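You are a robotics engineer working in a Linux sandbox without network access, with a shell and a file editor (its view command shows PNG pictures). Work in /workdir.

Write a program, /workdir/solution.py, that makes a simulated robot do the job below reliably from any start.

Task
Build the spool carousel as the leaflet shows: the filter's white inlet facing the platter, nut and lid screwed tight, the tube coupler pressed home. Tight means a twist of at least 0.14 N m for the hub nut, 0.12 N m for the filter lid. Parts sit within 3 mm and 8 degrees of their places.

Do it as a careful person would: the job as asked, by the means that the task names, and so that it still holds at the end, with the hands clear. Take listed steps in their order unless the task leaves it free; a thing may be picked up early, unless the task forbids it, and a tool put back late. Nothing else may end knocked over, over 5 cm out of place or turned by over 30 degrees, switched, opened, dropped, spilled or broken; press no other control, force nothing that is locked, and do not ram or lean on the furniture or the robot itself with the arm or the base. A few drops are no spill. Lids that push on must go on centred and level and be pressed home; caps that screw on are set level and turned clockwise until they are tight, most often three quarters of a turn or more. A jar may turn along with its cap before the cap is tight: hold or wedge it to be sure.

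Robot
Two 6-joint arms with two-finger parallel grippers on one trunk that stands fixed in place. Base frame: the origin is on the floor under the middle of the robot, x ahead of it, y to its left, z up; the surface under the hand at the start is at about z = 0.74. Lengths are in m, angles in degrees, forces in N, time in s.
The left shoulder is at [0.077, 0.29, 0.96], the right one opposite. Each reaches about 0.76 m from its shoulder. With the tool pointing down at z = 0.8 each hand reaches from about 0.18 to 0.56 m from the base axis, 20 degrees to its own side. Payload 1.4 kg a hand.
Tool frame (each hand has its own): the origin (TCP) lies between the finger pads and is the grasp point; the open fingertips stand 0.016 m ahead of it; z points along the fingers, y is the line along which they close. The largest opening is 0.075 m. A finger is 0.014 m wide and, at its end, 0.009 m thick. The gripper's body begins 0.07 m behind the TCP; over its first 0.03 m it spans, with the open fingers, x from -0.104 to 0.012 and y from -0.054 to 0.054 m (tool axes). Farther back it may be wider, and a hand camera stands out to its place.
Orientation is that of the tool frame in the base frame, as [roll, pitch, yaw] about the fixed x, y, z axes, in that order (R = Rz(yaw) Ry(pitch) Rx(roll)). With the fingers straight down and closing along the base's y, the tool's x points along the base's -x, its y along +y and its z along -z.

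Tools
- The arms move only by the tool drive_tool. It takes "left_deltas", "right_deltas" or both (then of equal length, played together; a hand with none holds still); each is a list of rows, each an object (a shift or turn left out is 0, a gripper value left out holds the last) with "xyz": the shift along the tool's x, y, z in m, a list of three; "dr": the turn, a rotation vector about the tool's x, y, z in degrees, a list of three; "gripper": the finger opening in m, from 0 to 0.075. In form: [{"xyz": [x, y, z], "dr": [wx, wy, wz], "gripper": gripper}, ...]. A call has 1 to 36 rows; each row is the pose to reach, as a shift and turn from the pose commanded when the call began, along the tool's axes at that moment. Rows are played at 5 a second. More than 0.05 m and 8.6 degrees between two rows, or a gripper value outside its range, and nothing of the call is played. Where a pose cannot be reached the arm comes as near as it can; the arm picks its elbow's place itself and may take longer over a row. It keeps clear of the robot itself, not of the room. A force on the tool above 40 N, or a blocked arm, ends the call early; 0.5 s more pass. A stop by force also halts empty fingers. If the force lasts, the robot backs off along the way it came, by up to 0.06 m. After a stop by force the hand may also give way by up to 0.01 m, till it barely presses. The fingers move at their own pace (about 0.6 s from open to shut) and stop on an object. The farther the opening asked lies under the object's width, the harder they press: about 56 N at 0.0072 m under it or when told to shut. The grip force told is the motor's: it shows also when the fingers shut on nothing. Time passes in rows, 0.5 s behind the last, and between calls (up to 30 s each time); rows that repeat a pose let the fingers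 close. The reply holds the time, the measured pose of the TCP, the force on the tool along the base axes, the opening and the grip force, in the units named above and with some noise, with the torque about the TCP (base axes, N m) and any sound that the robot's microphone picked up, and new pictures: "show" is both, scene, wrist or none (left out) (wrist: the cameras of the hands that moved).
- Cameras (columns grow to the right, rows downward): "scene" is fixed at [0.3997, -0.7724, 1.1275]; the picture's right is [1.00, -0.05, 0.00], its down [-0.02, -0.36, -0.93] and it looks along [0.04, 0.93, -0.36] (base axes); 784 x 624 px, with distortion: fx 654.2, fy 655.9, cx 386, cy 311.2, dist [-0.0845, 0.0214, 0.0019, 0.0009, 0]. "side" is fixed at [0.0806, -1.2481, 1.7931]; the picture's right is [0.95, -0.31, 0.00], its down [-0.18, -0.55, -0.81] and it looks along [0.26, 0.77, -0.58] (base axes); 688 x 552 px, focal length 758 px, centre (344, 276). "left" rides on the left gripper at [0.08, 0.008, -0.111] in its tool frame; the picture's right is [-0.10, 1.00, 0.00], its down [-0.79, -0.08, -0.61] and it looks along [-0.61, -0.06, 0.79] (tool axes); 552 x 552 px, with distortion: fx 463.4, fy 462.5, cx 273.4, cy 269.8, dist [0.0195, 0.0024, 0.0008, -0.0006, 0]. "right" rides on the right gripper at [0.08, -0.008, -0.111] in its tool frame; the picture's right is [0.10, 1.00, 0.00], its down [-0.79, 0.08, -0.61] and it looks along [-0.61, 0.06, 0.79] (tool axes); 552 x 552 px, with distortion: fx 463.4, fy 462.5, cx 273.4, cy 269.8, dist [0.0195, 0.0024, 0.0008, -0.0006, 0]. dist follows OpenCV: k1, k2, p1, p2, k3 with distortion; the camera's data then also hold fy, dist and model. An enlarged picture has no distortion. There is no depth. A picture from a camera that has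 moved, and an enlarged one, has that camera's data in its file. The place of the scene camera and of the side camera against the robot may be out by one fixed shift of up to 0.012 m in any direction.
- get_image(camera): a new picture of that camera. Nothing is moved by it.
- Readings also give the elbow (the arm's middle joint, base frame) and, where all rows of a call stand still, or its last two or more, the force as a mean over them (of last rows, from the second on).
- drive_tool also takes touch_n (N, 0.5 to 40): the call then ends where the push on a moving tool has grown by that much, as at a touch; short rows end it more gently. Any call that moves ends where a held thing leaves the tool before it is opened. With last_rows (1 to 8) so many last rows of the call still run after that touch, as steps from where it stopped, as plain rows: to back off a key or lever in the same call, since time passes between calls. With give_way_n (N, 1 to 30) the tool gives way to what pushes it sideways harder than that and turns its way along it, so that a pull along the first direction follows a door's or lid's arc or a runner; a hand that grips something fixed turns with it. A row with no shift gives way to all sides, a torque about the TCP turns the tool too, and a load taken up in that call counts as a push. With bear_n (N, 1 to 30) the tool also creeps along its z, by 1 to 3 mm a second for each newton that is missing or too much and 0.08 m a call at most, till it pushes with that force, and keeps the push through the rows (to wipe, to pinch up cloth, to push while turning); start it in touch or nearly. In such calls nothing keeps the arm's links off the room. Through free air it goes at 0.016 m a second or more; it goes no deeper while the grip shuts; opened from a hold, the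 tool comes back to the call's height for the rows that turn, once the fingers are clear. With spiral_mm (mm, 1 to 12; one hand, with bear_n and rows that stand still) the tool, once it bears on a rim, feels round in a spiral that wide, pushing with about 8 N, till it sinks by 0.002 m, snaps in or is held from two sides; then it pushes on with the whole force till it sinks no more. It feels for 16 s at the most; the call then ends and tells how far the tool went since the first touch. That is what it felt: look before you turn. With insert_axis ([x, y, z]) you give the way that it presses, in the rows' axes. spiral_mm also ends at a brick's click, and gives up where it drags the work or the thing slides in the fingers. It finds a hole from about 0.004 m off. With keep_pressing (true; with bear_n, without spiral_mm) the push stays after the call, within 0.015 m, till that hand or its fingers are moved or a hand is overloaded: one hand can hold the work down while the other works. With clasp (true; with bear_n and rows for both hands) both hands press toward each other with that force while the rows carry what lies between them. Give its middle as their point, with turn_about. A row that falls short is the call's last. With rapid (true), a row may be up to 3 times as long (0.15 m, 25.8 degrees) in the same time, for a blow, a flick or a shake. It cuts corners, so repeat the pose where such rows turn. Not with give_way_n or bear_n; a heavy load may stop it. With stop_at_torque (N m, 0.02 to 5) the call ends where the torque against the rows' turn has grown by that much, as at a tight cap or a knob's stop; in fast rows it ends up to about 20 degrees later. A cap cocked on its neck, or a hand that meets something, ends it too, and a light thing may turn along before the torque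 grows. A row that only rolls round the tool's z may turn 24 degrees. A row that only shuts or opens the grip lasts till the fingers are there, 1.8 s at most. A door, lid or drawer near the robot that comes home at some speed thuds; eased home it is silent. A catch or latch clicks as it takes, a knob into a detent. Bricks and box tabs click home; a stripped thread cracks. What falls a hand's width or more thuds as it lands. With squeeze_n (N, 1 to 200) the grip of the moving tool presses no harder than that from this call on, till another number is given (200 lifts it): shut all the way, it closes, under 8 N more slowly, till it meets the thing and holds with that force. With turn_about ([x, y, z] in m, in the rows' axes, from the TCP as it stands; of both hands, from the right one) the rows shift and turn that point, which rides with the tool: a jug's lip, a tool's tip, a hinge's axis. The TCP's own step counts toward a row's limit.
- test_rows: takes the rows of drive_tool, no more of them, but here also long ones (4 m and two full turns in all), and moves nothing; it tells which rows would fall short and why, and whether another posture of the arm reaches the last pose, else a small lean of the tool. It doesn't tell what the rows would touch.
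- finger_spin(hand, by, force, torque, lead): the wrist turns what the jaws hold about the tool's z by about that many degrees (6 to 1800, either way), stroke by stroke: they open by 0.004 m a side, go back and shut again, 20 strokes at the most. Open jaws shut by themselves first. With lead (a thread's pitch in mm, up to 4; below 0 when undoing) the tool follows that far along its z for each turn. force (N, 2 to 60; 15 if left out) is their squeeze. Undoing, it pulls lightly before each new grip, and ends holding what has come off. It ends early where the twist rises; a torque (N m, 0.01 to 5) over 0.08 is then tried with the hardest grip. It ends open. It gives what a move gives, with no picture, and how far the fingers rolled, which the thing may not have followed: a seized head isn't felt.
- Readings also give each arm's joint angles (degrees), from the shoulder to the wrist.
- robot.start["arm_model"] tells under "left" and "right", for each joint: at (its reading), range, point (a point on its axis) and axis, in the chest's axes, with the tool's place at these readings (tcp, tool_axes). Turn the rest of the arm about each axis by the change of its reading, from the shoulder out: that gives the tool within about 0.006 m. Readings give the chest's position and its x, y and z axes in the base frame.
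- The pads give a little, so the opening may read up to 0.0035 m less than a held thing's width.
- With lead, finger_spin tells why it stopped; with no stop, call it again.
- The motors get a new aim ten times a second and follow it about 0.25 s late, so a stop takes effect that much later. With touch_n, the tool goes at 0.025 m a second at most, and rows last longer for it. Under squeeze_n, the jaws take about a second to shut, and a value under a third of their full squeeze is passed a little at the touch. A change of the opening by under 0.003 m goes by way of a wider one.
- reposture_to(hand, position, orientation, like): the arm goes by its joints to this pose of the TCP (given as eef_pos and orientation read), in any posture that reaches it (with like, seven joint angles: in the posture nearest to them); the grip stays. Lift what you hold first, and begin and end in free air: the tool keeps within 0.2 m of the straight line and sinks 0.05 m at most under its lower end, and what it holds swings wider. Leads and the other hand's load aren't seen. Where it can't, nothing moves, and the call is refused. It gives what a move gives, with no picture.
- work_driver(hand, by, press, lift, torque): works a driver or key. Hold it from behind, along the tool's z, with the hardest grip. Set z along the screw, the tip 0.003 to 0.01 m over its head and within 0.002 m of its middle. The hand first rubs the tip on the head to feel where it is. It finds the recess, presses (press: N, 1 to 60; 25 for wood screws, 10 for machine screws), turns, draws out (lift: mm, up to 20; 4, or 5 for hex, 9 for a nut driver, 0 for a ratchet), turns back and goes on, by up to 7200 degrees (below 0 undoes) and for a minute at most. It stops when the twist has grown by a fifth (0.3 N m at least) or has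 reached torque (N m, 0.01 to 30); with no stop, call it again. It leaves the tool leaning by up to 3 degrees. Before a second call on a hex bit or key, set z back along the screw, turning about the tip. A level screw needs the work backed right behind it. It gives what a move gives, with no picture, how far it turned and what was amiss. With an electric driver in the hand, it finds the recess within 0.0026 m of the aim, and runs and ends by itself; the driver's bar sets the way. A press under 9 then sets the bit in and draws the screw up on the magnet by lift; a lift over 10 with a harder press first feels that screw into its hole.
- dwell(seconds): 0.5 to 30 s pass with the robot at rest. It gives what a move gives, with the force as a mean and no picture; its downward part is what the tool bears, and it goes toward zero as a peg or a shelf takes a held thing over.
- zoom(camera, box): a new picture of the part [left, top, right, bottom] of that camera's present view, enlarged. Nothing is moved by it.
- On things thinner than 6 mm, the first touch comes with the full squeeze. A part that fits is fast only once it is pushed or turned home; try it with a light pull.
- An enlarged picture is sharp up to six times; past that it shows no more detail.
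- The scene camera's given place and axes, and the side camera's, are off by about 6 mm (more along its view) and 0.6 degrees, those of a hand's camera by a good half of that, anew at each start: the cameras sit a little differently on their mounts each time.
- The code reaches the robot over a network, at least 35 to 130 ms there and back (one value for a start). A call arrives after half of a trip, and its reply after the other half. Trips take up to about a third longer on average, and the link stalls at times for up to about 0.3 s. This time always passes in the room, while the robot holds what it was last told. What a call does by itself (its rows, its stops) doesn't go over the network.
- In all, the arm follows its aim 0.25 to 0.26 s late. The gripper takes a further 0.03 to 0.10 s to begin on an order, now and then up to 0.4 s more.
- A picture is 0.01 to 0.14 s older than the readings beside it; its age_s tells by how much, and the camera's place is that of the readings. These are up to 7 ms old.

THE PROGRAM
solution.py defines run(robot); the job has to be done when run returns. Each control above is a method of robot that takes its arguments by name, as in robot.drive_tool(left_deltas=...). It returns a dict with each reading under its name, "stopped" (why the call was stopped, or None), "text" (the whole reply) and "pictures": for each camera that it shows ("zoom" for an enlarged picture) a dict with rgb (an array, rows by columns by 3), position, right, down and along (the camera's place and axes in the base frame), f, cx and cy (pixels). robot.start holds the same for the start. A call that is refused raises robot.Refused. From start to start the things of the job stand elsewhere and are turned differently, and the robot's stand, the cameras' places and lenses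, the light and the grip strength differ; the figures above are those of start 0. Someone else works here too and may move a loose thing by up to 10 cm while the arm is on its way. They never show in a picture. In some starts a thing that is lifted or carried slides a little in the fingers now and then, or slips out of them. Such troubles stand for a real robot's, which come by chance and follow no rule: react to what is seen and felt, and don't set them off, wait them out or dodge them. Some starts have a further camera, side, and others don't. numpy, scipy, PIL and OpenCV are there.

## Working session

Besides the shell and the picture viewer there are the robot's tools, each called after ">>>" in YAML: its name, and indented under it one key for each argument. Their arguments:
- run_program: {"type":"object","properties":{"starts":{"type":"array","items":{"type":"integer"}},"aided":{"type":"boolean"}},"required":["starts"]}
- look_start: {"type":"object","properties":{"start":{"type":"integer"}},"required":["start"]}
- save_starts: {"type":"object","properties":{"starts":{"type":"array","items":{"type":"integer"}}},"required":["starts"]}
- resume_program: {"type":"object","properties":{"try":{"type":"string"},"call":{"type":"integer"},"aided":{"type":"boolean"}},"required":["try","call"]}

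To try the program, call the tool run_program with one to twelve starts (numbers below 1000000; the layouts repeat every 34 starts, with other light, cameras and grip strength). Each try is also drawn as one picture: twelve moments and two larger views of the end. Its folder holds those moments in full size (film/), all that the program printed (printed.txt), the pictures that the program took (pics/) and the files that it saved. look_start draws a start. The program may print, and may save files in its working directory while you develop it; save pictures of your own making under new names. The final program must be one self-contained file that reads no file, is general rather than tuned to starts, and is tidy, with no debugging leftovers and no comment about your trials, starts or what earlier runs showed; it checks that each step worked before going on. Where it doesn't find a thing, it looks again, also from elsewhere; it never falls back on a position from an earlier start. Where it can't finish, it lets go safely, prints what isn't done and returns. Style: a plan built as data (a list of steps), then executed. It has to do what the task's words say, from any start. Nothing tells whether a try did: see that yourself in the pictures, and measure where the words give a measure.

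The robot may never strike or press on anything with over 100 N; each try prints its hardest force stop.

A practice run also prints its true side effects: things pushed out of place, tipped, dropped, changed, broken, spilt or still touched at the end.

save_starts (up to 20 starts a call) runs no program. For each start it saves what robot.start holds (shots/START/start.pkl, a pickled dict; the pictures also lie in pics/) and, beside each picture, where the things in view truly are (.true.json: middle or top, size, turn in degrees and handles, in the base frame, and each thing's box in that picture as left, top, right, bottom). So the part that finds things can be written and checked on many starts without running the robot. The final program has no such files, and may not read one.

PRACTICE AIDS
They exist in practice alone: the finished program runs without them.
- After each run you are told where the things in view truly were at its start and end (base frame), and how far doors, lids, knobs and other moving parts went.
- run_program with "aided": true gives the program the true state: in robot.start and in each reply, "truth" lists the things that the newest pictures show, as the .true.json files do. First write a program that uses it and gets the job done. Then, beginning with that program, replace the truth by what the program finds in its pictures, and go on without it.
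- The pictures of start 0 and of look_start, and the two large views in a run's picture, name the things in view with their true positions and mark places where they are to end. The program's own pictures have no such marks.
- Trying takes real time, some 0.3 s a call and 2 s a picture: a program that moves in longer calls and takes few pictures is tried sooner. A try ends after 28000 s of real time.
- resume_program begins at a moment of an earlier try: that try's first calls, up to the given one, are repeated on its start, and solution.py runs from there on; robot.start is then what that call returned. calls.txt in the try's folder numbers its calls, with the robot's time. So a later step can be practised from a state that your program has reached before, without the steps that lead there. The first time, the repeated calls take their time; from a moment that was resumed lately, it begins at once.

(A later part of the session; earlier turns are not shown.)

```bash
cd /workdir; wc -l src/*.py dev/*.py; cat src/a_geometry.py
```

```text
   190 src/a_geometry.py
   197 src/b_solids.py
   126 src/c_parts.py
   189 src/d_vision.py
   225 src/e_arm.py
    63 src/f_calibration.py
   227 src/g_finding.py
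   128 src/h_room.py
   208 src/i_bench.py
    17 dev/an1.py
     8 dev/an2.py
    16 dev/an3.py
    23 dev/an4.py
    16 dev/an5.py
    12 dev/an6.py
     9 dev/an7.py
    16 dev/an8.py
    10 dev/an9.py
     8 dev/build.py
    29 dev/bundle.py
    59 dev/cal1.py
    33 dev/cal2.py
    30 dev/cal3.py
    24 dev/cal4.py
    19 dev/cal5.py
    21 dev/cal6.py
    14 dev/cal7.py
    29 dev/det1.py
    15 dev/det2.py
    17 dev/det3.py
    13 dev/det4.py
    29 dev/dims.py
    19 dev/dims2.py
    56 dev/exp1.py
    38 dev/exp2.py
     3 dev/fake.py
    44 dev/finger.py
    23 dev/finger2.py
    41 dev/harness.py
    51 dev/kin.py
    49 dev/lib.py
    18 dev/ortho1.py
    31 dev/surveyopt.py
    63 dev/vis0.py
    27 dev/wrap.py
  2483 total
"""Builds the spool carousel with two soft arms that are guided by their hand cameras.

The arms first calibrate themselves on the carousel's base plate and survey the table. Then the
steps of PLAN are carried out in order: each part is found, picked up, measured in the fingers,
lined up with its place, put there and checked in a fresh picture.

Lengths are in metres and angles in radians unless a name or a docstring says otherwise.
"""
from collections import Counter
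from contextlib import suppress
from dataclasses import dataclass, field
from itertools import combinations, product

import cv2
import numpy as np
from scipy.optimize import least_squares
from scipy.spatial import ConvexHull
from scipy.spatial.transform import Rotation

MM = 1e-3
DEG = np.pi / 180
TABLE = 0.74
UP = np.array([0.0, 0.0, 1.0])


class Trouble(Exception):
    """Something did not go as it should; the step may be tried again."""


# ---------------------------------------------------------------------------------------------
# Poses
# ---------------------------------------------------------------------------------------------

def rot(vector):
    """Rotation matrix of a rotation vector."""
    return cv2.Rodrigues(np.array(vector, float))[0]


def rotvec(R):
    return Rotation.from_matrix(R[:3, :3]).as_rotvec()


def pose(R=None, p=(0, 0, 0)):
    T = np.eye(4)
    if R is not None:
        T[:3, :3] = R
    T[:3, 3] = p
    return T


def inv(T):
    return pose(T[:3, :3].T, -T[:3, :3].T @ T[:3, 3])


def apply(T, points):
    return np.asarray(points, float) @ T[:3, :3].T + T[:3, 3]


def unit(v):
    return v / (np.sqrt(np.einsum('...i,...i', v, v))[..., None] + 1e-12)


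def spin(angle):
    return pose(rot(UP * angle))


def shifted(T, shift):
    return pose(T[:3, :3], T[:3, 3] + shift)


def raised(T, height):
    return shifted(T, UP * height)


def nudged(T, step):
    """T shifted by step[:3] and turned about its own origin by step[3:], both along outer axes."""
    return pose(rot(step[3:]) @ T[:3, :3], T[:3, 3] + step[:3])


def difference(T, origin):
    """The step that nudges `origin` into T."""
    return np.r_[T[:3, 3] - origin[:3, 3], rotvec(T[:3, :3] @ origin[:3, :3].T)]


def heading(T):
    return np.arctan2(T[1, 0] - T[0, 1], T[0, 0] + T[1, 1])


def bearing(vector):
    return np.arctan2(vector[1], vector[0])


def wrap(angle, period=2 * np.pi):
    return (angle + period / 2) % period - period / 2


def angle_between(a, b):
    return np.arccos(np.clip(unit(a) @ unit(b), -1, 1))


def swing(a, b):
    """The smallest rotation that turns direction a into direction b."""
    return rot(unit(np.cross(a, b)) * angle_between(a, b))


def apart(A, B):
    """Distance between two poses, seen from above."""
    return np.linalg.norm(A[:2, 3] - B[:2, 3])


def tool_pose(point, yaw, pitch):
    """Fingers down, closing level; a positive pitch points them towards `yaw`, away from the camera."""
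    return pose(rot(UP * yaw) @ rot([0, -pitch, 0]) @ np.diag([-1.0, 1.0, -1.0]), point)


# ---------------------------------------------------------------------------------------------
# Kinematics
# ---------------------------------------------------------------------------------------------

LIMITS = np.array([[-148, 173], [-88, 118], [2, 175], [-88, 88], [2, 178], [-118, 118]]) * DEG


class Chain:
    """The six joints of one arm; `side` is 1 for the left arm and -1 for the right one.

    `stand` and `hand` are the steps by which the shoulder and the hand sit off their nominal places.
    """

    def __init__(self, side, stand=(0.0,) * 6, hand=(0.0,) * 6):
        self.side = side
        self.shoulder = np.array([0.06, 0.3 * side, 0.96])
        self.stand = nudged(pose(p=self.shoulder), stand) @ pose(p=-self.shoulder)
        self.hand = nudged(np.eye(4), hand)
        self.points = self.shoulder + np.array([
            [0, 0, -0.0409], [0.02, 0, 0], [0.02, 0, 0.264], [-0.04, 0, 0.509],
            [-0.0795, 0, 0.583], [-0.04, -0.0353 * side, 0.583]])
        self.axes = np.array([[0, 0, -side], [0, 1, 0], [0, 1, 0], [0, 1, 0], [-side, 0, 0], [0, 1, 0]], float)
        self.tool = pose([[1, 0, 0], [0, 0, -side], [0, side, 0]], self.shoulder + [0.004, -0.1663 * side, 0.583])

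    def frames(self, q):
        """The tool's pose, and a point and the direction of each joint's axis."""
        T, points, axes = self.stand, [], []
        for point, axis, angle in zip(self.points, self.axes, q):
            points.append(apply(T, point))
            axes.append(T[:3, :3] @ axis)
            R = rot(axis * angle)
            T = T @ pose(R, point - R @ point)
        return T @ self.tool @ self.hand, np.array(points), np.array(axes)

    def forward(self, q):
        return self.frames(q)[0]

    def jacobian(self, q, point):
        _, points, axes = self.frames(q)
        return np.r_[np.cross(axes, point - points).T, axes.T]

    def gravity(self, q):
        """Rough torque of the arm's own weight on each joint."""
        T, points, axes = self.frames(q)
        centres = np.array([points[0], (points[1] + points[2]) / 2, (points[2] + points[3]) / 2,
                            points[4], points[5], apply(T, [-0.044, 0, -0.08])])
        weights = np.outer([0, 1.4, 1.0, 0.45, 0.35, 0.7], -9.81 * UP)
        return np.array([axes[j] @ np.cross(centres[j:] - points[j], weights[j:]).sum(0) for j in range(6)])

    def inverse(self, T):
        """Joint angles for one tool pose or for an array of them; NaN where it is out of reach."""
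        T = inv(self.stand) @ T @ inv(self.hand)
        R = T[..., :3, :3]
        wrist = T[..., :3, 3] - R @ [0.044, 0, 0.1663] - self.shoulder
        azimuth = np.arctan2(wrist[..., 1], wrist[..., 0])
        c, s = np.cos(azimuth)[..., None], np.sin(azimuth)[..., None]
        out, across, up = c * R[..., 0, :] + s * R[..., 1, :], c * R[..., 1, :] - s * R[..., 0, :], R[..., 2, :]
        q5 = np.arccos(np.clip(-self.side * across[..., 2], -1, 1))
        slope = np.arctan2(out[..., 2], up[..., 2])
        u = np.hypot(wrist[..., 0], wrist[..., 1]) - 0.02 - 0.074 * np.sin(slope)
        w = wrist[..., 2] - 0.074 * np.cos(slope)
        upper, fore, crank = 0.264, np.hypot(0.06, 0.245), np.arctan2(0.06, 0.245)
        cosine = (u * u + w * w - upper ** 2 - fore ** 2) / (2 * upper * fore)
        bend = np.arccos(np.where(abs(cosine) <= 1, cosine, np.nan))
        q2 = np.arctan2(u, w) - np.arctan2(fore * np.sin(bend), upper + fore * np.cos(bend))
        x_out = np.cos(slope) * out[..., 0] - np.sin(slope) * up[..., 0]
        x_up = np.sin(slope) * out[..., 0] + np.cos(slope) * up[..., 0]
        q6 = np.arctan2(-self.side * np.sin(q5) * across[..., 0] - np.cos(q5) * x_up, x_out)
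        return np.stack([-self.side * azimuth, q2, bend + crank, wrap(slope - q2 - bend - crank), q5, q6], -1)

    @staticmethod
    def room(q):
        """How far the joints are from their limits and from a straight elbow."""
        margin = np.minimum(q - LIMITS[:, 0], LIMITS[:, 1] - q).min(-1)
        return np.nan_to_num(np.minimum(margin, q[..., 2] - 24 * DEG), nan=-1.0)
```

```bash
cd /workdir; cat src/b_solids.py src/c_parts.py
```

```text
# ---------------------------------------------------------------------------------------------
# Solids. They are given in mm. Each tells its edges as seen from an eye (points, directions and
# weights), a sample of its surface, and which rays it blocks.
# ---------------------------------------------------------------------------------------------

def seen_edges(points, tangents, normals_a, normals_b, eye):
    """Keeps the edges that face the eye; outlines count in full, creases the less the flatter."""
    front_a, front_b = (((eye - points) * n).sum(1) > 0 for n in (normals_a, normals_b))
    crease = np.where((normals_a * normals_b).sum(1) < 0.4, 0.4, 0.0)
    weights = np.where(front_a != front_b, 1.0, crease * front_a)
    keep = weights > 0
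    return points[keep], tangents[keep], weights[keep]


def polar(radius, angle, height):
    return np.stack(np.broadcast_arrays(radius * np.cos(angle), radius * np.sin(angle), height), -1)


class Turned:
    """A body of revolution. Its (radius, height) profile runs out along the bottom and back on top."""

    GRID, STATIONS = 0.1 * MM, np.linspace(0.02, 0.98, 24)

    def __init__(self, colour, profile, frame=None, lobes=(0, 0.0)):
        self.colour, self.frame = colour, np.eye(4) if frame is None else frame
        self.profile = np.array(profile, float) * MM
        self.lobes, self.notch = lobes[0], lobes[1] * MM
        self.steps = np.roll(self.profile, -1, 0) - self.profile
        self.normals = unit(self.steps[:, ::-1] * [1, -1])
        self.radius, self.low, self.high = self.profile[:, 0].max(), self.profile[:, 1].min(), self.profile[:, 1].max()
        cells = np.round((self.profile - [0, self.low]) / self.GRID).astype(np.int32)
        section = cv2.fillPoly(np.zeros(cells.max(0)[::-1] + 3, np.uint8), [cells + [0, 1]], 1)
        self.section = cv2.erode(section, np.ones((3, 3), np.uint8)) > 0
        self.rims = [np.vstack(c) for c in zip(*(self.rim(i) for i, p in enumerate(self.profile) if p[0] > 0))]

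    def cut(self, radius, angle):
        """How deep the notches between the lobes go."""
        return (radius > self.radius - 1.5 * MM) * self.notch * (1 - abs(np.cos(self.lobes * angle / 2)))

    def rim(self, i):
        radius, height = self.profile[i]
        count = 4 * self.lobes if self.cut(radius, 0.1) else int(np.clip(radius / MM * 4, 16, 90))
        angle = (np.arange(count) + 0.5) * 2 * np.pi / count
        points, ahead = (polar(radius - self.cut(radius, a), a, height) for a in (angle, angle + 1e-3))
        facing = np.arctan2(*(ahead - points).T[1::-1]) - np.pi / 2
        return (points, unit(ahead - points), *(polar(n[0], facing, n[1]) for n in self.normals[[i - 1, i]]))

    def edges(self, eye):
        found = [seen_edges(*self.rims, eye)]
        for start, step, normal in zip(self.profile, self.steps, self.normals):
            if normal[0] > 0.5 and step[1] > 2.5 * MM and not self.lobes:
                touch = (start[0] + step[0] * (eye[2] - start[1]) / step[1]) / (np.hypot(*eye[:2]) + 1e-9)
                count = int(np.clip(step[1] / (1.5 * MM), 3, 16))
                radius, height = (start + np.outer((np.arange(count) + 0.5) / count, step)).T
                for side in (-1, 1) if abs(touch) < 1 else ():
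                    points = polar(radius, np.arctan2(eye[1], eye[0]) + side * np.arccos(touch), height)
                    found.append((points, np.tile(unit(points[1] - points[0]), (count, 1)), np.ones(count)))
        return [np.concatenate(c) for c in zip(*found)]

    def surface(self, count, rng):
        areas = np.linalg.norm(self.steps, axis=1) * (self.profile[:, 0] + self.steps[:, 0] / 2) * 2 * np.pi
        i, angle = rng.choice(len(areas), count, p=areas / areas.sum()), rng.uniform(0, 2 * np.pi, count)
        radius, height = (self.profile[i] + self.steps[i] * rng.uniform(0.15, 0.85, (count, 1))).T
        return (polar(radius - self.cut(radius, angle), angle, height),
                polar(self.normals[i, 0], angle, self.normals[i, 1]), areas.sum())

    def corners(self):
        return self.rims[0]

    def blocks(self, starts, eye):
        rays = unit(eye - starts) + 1e-9
        slab = np.sort(([self.low, self.high] - starts[:, 2:]) / rays[:, 2:], 1)
        flat = (rays[:, :2] ** 2).sum(1)
        middle = -(starts[:, :2] * rays[:, :2]).sum(1) / flat
        half = np.sqrt(np.maximum(middle ** 2 - ((starts[:, :2] ** 2).sum(1) - self.radius ** 2) / flat, 0))
        enter = np.maximum(np.maximum(slab[:, 0], middle - half), 0.5 * MM)
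        leave = np.minimum(slab[:, 1], middle + half)
        hit = leave > enter
        along = enter[hit, None] + (leave - enter)[hit, None] * self.STATIONS
        x, y, z = starts[hit].T[..., None] + along * rays[hit].T[..., None]
        radius = np.sqrt(x * x + y * y)
        radius += self.cut(radius, np.arctan2(y, x)) if self.lobes else 0
        column = np.minimum(np.round(radius / self.GRID).astype(int), self.section.shape[1] - 1)
        hit[hit] = self.section[np.round((z - self.low) / self.GRID).astype(int) + 1, column].any(1)
        return hit


class Ball(Turned):
    """A sphere that rests on its origin."""

    def __init__(self, colour, radius):
        angle = np.linspace(0, np.pi, 13)
        super().__init__(colour, np.c_[radius * np.sin(angle).round(6), radius * (1 - np.cos(angle))])

    def edges(self, eye):
        sight = eye - UP * self.radius
        near = self.radius / np.linalg.norm(sight)
        angle, R = np.arange(40) * 2 * np.pi / 40, swing(UP, sight)
        points = polar(np.sqrt(1 - near ** 2), angle, near) @ R.T * self.radius + UP * self.radius
        return points, polar(1.0, angle + np.pi / 2, 0.0) @ R.T, np.ones(40)


class Convex:
    """The convex hull of some points."""

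    def __init__(self, colour, points, frame=None):
        self.colour, self.frame = colour, np.eye(4) if frame is None else frame
        self.points = np.array(points, float) * MM
        hull = ConvexHull(self.points)
        self.faces, self.normals = self.points[hull.simplices], hull.equations[:, :3]
        self.planes = np.unique(hull.equations.round(6), axis=0)
        found = []
        for i, k in np.ndindex(hull.neighbors.shape):
            j = hull.neighbors[i, k]
            a, b = np.delete(self.faces[i], k, 0)
            length = np.linalg.norm(b - a)
            if i < j and self.normals[i] @ self.normals[j] < 0.9999 and length > 2.5 * MM:
                count = int(np.clip(length / (2 * MM), 3, 30))
                found.append([a + np.outer((np.arange(count) + 1) / (count + 1), b - a)]
                             + [np.tile(v, (count, 1)) for v in (unit(b - a), self.normals[i], self.normals[j])])
        self.rims = [np.vstack(c) for c in zip(*found)]

    def edges(self, eye):
        return seen_edges(*self.rims, eye)

    def surface(self, count, rng):
        a, b, c = self.faces.transpose(1, 0, 2)
        areas = np.linalg.norm(np.cross(b - a, c - a), axis=1) / 2
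        i = rng.choice(len(areas), count, p=areas / areas.sum())
        return (self.faces[i] * rng.dirichlet([2, 2, 2], count)[..., None]).sum(1), self.normals[i], areas.sum()

    def corners(self):
        return self.points

    def blocks(self, starts, eye):
        rate = unit(eye - starts) @ self.planes[:, :3].T + 1e-12
        cross = -(starts @ self.planes[:, :3].T + self.planes[:, 3] + 0.1 * MM) / rate
        return np.where(rate < 0, cross, 0.5 * MM).max(1) < np.where(rate > 0, cross, np.inf).min(1)


def tube(colour, inner, outer, low, high, frame=None):
    return Turned(colour, [(inner, low), (outer, low), (outer, high), (inner, high)], frame)


def block(colour, xs, ys, zs, frame=None):
    return Convex(colour, [(x, y, z) for x in xs for y in ys for z in zs], frame)


def prism(colour, sides, levels):
    """A regular prism; `levels` lists (half width across the flats, height)."""
    angle = (np.arange(sides) + 0.5) * 2 * np.pi / sides
    return Convex(colour, np.vstack([polar(w / np.cos(np.pi / sides), angle, float(z)) for w, z in levels]))


class Shape:
    """Several solids in one frame. `period` is the turn about z after which it looks the same (0: any)."""

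    def __init__(self, solids, period=0.0):
        self.solids, self.period = solids, period
        rng = np.random.default_rng(0)
        samples = [s.surface(400, rng) for s in solids]
        self.area = sum(area for _, _, area in samples)
        kept = [(apply(s.frame, p[:n]), normals[:n] @ s.frame[:3, :3].T, np.full(n, s.colour))
                for s, (p, normals, area) in zip(solids, samples) for n in [int(400 * area / self.area)]]
        self.dots, self.normals, self.colours = (np.concatenate(c) for c in zip(*kept))
        corners = [apply(s.frame, s.corners()) for s in solids]
        self.corners, self.inverses = np.vstack(corners), [inv(s.frame) for s in solids]
        self.centres = np.array([(c.min(0) + c.max(0)) / 2 for c in corners])
        self.sizes = np.array([np.linalg.norm(c - m, axis=1).max() + 0.1 * MM for c, m in zip(corners, self.centres)])
        self.radius, self.height = np.hypot(*self.corners.T[:2]).max(), self.corners[:, 2].max()
        self.middle, self.size = UP * self.height / 2, np.hypot(self.radius, self.height / 2)

    def blocks(self, points, eye):
        rays, centres = unit(points - eye), self.centres - eye
        near = (centres ** 2).sum(1)[:, None] - (centres @ rays.T) ** 2 < self.sizes[:, None] ** 2
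        hit = np.zeros(len(points), bool)
        for i in np.flatnonzero(near.any(1)):
            test, into = near[i] & ~hit, self.inverses[i]
            hit[test] = self.solids[i].blocks(apply(into, points[test]), apply(into, eye))
        return hit

    def edges(self, eye):
        found = []
        for solid, into in zip(self.solids, self.inverses):
            points, tangents, weights = solid.edges(apply(into, eye))
            found.append((apply(solid.frame, points), tangents @ solid.frame[:3, :3].T, weights))
        points, tangents, weights = (np.concatenate(c) for c in zip(*found))
        free = ~self.blocks(points, eye)
        return points[free], tangents[free], weights[free]

    def skin(self, eye):
        """The surface samples that the eye sees, and their colours; steel has none of its own."""
        facing = ((unit(eye - self.dots) * self.normals).sum(1) > 0.2) & (self.colours != 'steel')
        seen = facing & ~self.blocks(self.dots, eye)
        return self.dots[seen], self.colours[seen]


# ---------------------------------------------------------------------------------------------
# The kit. Each part has its origin in the middle of its underside; the base has it under the axle.
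# ---------------------------------------------------------------------------------------------

def at(x=0.0, y=0.0, z=0.0, turn=0.0):
    """A pose given in mm and degrees."""
    return pose(rot(UP * turn * DEG), np.array([x, y, z]) * MM)


DIMS = dict(
    base=dict(t=4, ri=36, ro=48, sw=10.2, sh=24, si=6.2, sc=1.5, ra=3.9, rt=2.8, c=1.3),
    cage=dict(R=42, ri=10, ro=13.4, h=5, rh=11, hh=17.5, rb=4.3, w=3, hs=3),
    platter=dict(R=65, t=4.2, a=52, b=59.3, rh=16.8, c=1.2, H=26, rs=11.3, d=19, rb=4.6),
    adapter=dict(R=25.5, z=12, rt=21.5, H=22, ri=17),
    bearing=dict(R=11, H=7, c=.5, a=6, b=9.6, ri=4.1),
    washer=dict(R=10, H=2, ri=4.4),
    nut=dict(R=14, H=12, ri=4.4, n=1.4),
    post=dict(w=6, c=1, H=80),
    housing=dict(w=10, z=12, R=16, z2=32, rn=13.3, H=38, ri=11, zi=22, r1=3.5, r2=4.5, x2=24, f=15),
    felt=dict(R=10, H=19),
    lid=dict(R=17.5, H=13, ri=3.3, n=0.8),
    coupler=dict(rs=2.8, z1=6.5, w=6, z2=16.5, rc=5, z3=20, rt=2, H=45),
    ball=dict(R=9.5),
    tray=dict(a=140,b=50,t=4,x1=-115,x2=-60,x3=0,x4=55,y=27.5,yr=-27.3,xr=-115,dr=46,ri=7,ro=9,hr=6,sw=9,sh=18.5,rp=7,rh=6,hh=14),
    leaflet=dict(y0=-85,y1=334,L=297,lean=28.3,t=3,z=3.4,a=-65.3,b=34.9,c=11,d=79.7,e=45.8,r=29.5,oy=0))


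def make(name, D=None):
    d = type('D', (), D or DIMS[name])
    if name == 'base':
        wall = [(x, s * x, z) for x, z in ((d.si, d.t), (d.sw, d.t), (d.sw, d.sh), (d.si + d.sc, d.sh), (d.si, d.sh - d.sc)) for s in (-1, 1)]
        return Shape([block('dark', (-72, 140), (-72, 72), (0, d.t)), tube('steel', d.ri, d.ro, d.t, d.t + 0.05),
                      Turned('steel', [(0, d.t), (d.ra, d.t), (d.ra, 67 - d.c), (d.rt, 67), (0, 67)])]
                     + [Convex('orange', wall, at(120, turn=a)) for a in range(0, 360, 90)], 2 * np.pi)
    if name == 'cage':
        return Shape([tube('yellow', d.rb, d.rh, 0, d.hh)] + [s for a in range(0, 360, 60) for s in (
            tube('yellow', d.ri, d.ro, 0, d.h, at(turn=a) @ at(d.R)),
            block('yellow', (d.rh - 1, d.R - d.ro + 1), (-d.w, d.w), (0, d.hs), at(turn=a)),
            block('yellow', (d.ro - 1, d.R - d.ro + 1), (-d.w, d.w), (0, d.hs), at(turn=a) @ at(d.R, turn=120)))], 60 * DEG)
    if name == 'platter':
        return Shape([tube('teal', d.rb, d.R, 0, d.t), tube('dark', d.a, d.b, d.t, d.t + 0.05),
                      Turned('teal', [(d.rb, d.t), (d.rh, d.t), (d.rh, d.H - d.c), (d.rh - d.c, d.H), (d.rs, d.H), (d.rs, d.d), (d.rb, d.d)])])
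    if name == 'adapter':
        return Shape([Turned('pale', [(d.ri, 0), (d.R, 0), (d.R, d.z), (d.rt, d.H), (d.ri, d.H)])])
    if name == 'bearing':
        return Shape([Turned('steel', [(d.ri, 0), (d.R - d.c, 0), (d.R, d.c), (d.R, d.H - d.c), (d.R - d.c, d.H), (d.ri, d.H)]), tube('red', d.a, d.b, d.H, d.H + 0.05)])
    if name == 'washer':
        return Shape([tube('yellow', d.ri, d.R, 0, d.H)])
    if name == 'nut':
        return Shape([Turned('green', [(d.ri, 0), (d.R, 0), (d.R, d.H), (d.ri, d.H)], lobes=(10, d.n))], 36 * DEG)
    if name == 'post':
        return Shape([prism('blue', 4, [(d.w - d.c, 0), (d.w, d.c), (d.w, d.H - d.c), (d.w - d.c, d.H)])], 90 * DEG)
    if name == 'housing':
        return Shape([prism('orange', 4, [(d.w, 0), (d.w, d.z)]),
                      Turned('orange', [(0, d.z), (d.R, d.z), (d.R, d.z2), (d.rn, d.z2), (d.rn, d.H), (d.ri, d.H), (d.ri, d.f), (0, d.f)]),
                      Turned('pale', [(0, 15.5), (d.r1, 15.5), (d.r1, d.x2 - 3), (d.r2, d.x2), (0, d.x2)], pose(rot([0, -np.pi / 2, 0]), UP * d.zi * MM))], 2 * np.pi)
    if name == 'felt':
        return Shape([tube('pink', 0, d.R, 0, d.H)])
    if name == 'lid':
        return Shape([Turned('dark', [(d.ri, 0), (d.R, 0), (d.R, d.H), (d.ri, d.H)], lobes=(18, d.n))], 20 * DEG)
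    if name == 'coupler':
        return Shape([Turned('yellow', [(0, 0), (d.rs - 1, 0), (d.rs, 1.5), (d.rs, d.z1), (0, d.z1)]), prism('yellow', 6, [(d.w, d.z1), (d.w, d.z2)]),
                      tube('blue', 0, d.rc, d.z2, d.z3), tube('pale', 0, d.rt, d.z3, d.H)], 60 * DEG)
    if name == 'tray':
        return Shape([block('pale', (-d.a, d.a), (-d.b, d.b), (0, d.t)), block('pale', (-d.sw, d.sw), (-d.sw, d.sw), (d.t, d.sh), at(d.x3, d.y)),
                      tube('pale', 3, d.rh, d.t, d.hh, at(d.x4, d.y))]
                     + [Turned('pale', [(0, d.t), (d.rp, d.t), (d.rp, 16), (3.3, 16), (3.3, 20), (0, 20)], at(x, d.y)) for x in (d.x1, d.x2)]
                     + [tube('pale', d.ri, d.ro, d.t, d.hr, at(d.xr + k * d.dr, d.yr)) for k in range(6)], 2 * np.pi)
    if name == 'leaflet':
        sheet = pose(rot([0, (d.lean - 90) * DEG, 0]), np.array([-21.7, 0, d.z]) * MM)
        return Shape([block('pale', (0, d.L), (d.y0, d.y1), (-d.t, 0), sheet), block('dark', (d.c, d.d), (d.a, d.b), (0, 0.05), sheet),
                      tube('teal', 12, d.r, 0.05, 0.1, sheet @ at(d.e, d.oy))], 2 * np.pi)
    if name == 'ball':
        return Shape([Ball('steel', d.R)])


SHAPES = {name: make(name) for name in DIMS}
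TRAY_SEATS = {'bearing': at(-115, 27.5, 16), 'washer': at(-60, 27.5, 16), 'post': at(0, 27.5, 6)}


def lying(radius, roll=0.0):
    """The pose of a part that has fallen on its side."""
    return at(z=radius) @ pose(rot([0, np.pi / 2, 0])) @ at(turn=roll)


@dataclass(frozen=True)
class Spot:
    """How a grey part shows from above: a disc, at some height, that is brighter (sign 1) or darker than a ring."""
    height: float
    disc: float
    ring: float
    sign: int
    least: float


@dataclass(frozen=True)
class Kind:
    """How to find and hold a part.

    cue: the colour or the Spot that gives it away; rests: the poses in which it may lie;
    width and tips: where the fingers take it, as its width and their ends' height in mm.
    """
    cue: object
    rests: tuple = (at(),)
    width: float = 0.0
    tips: float = 0.0


KINDS = {
    'leaflet': Kind('teal'),
    'platter': Kind('teal', width=33.6, tips=10),
    'cage': Kind('yellow', width=22, tips=6.5),
    'post': Kind('blue', (at(z=6), lying(6)), width=12, tips=58),
    'bearing': Kind('red', (at(z=16), at()), width=22, tips=2),
    'washer': Kind('yellow', (at(z=16), at()), width=20, tips=-2.5),
    'tray': Kind('pale'),
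    'housing': Kind('orange', (at(), lying(16, 90), lying(16, 0), lying(16, -90)), width=32, tips=16),
    'nut': Kind('green', width=27, tips=3),
    'felt': Kind('pink', (at(), lying(10)), width=20, tips=10),
    'coupler': Kind('blue', (at(), lying(6)), width=12, tips=8),
    'adapter': Kind(Spot(22, 13, 19.5, -1, 10), width=51, tips=3),
    'lid': Kind(Spot(8, 14, 27, -1, 20), width=34.5, tips=3),
    'ball': Kind(Spot(13, 2.5, 8, 1, 12), width=19, tips=3),
}
```

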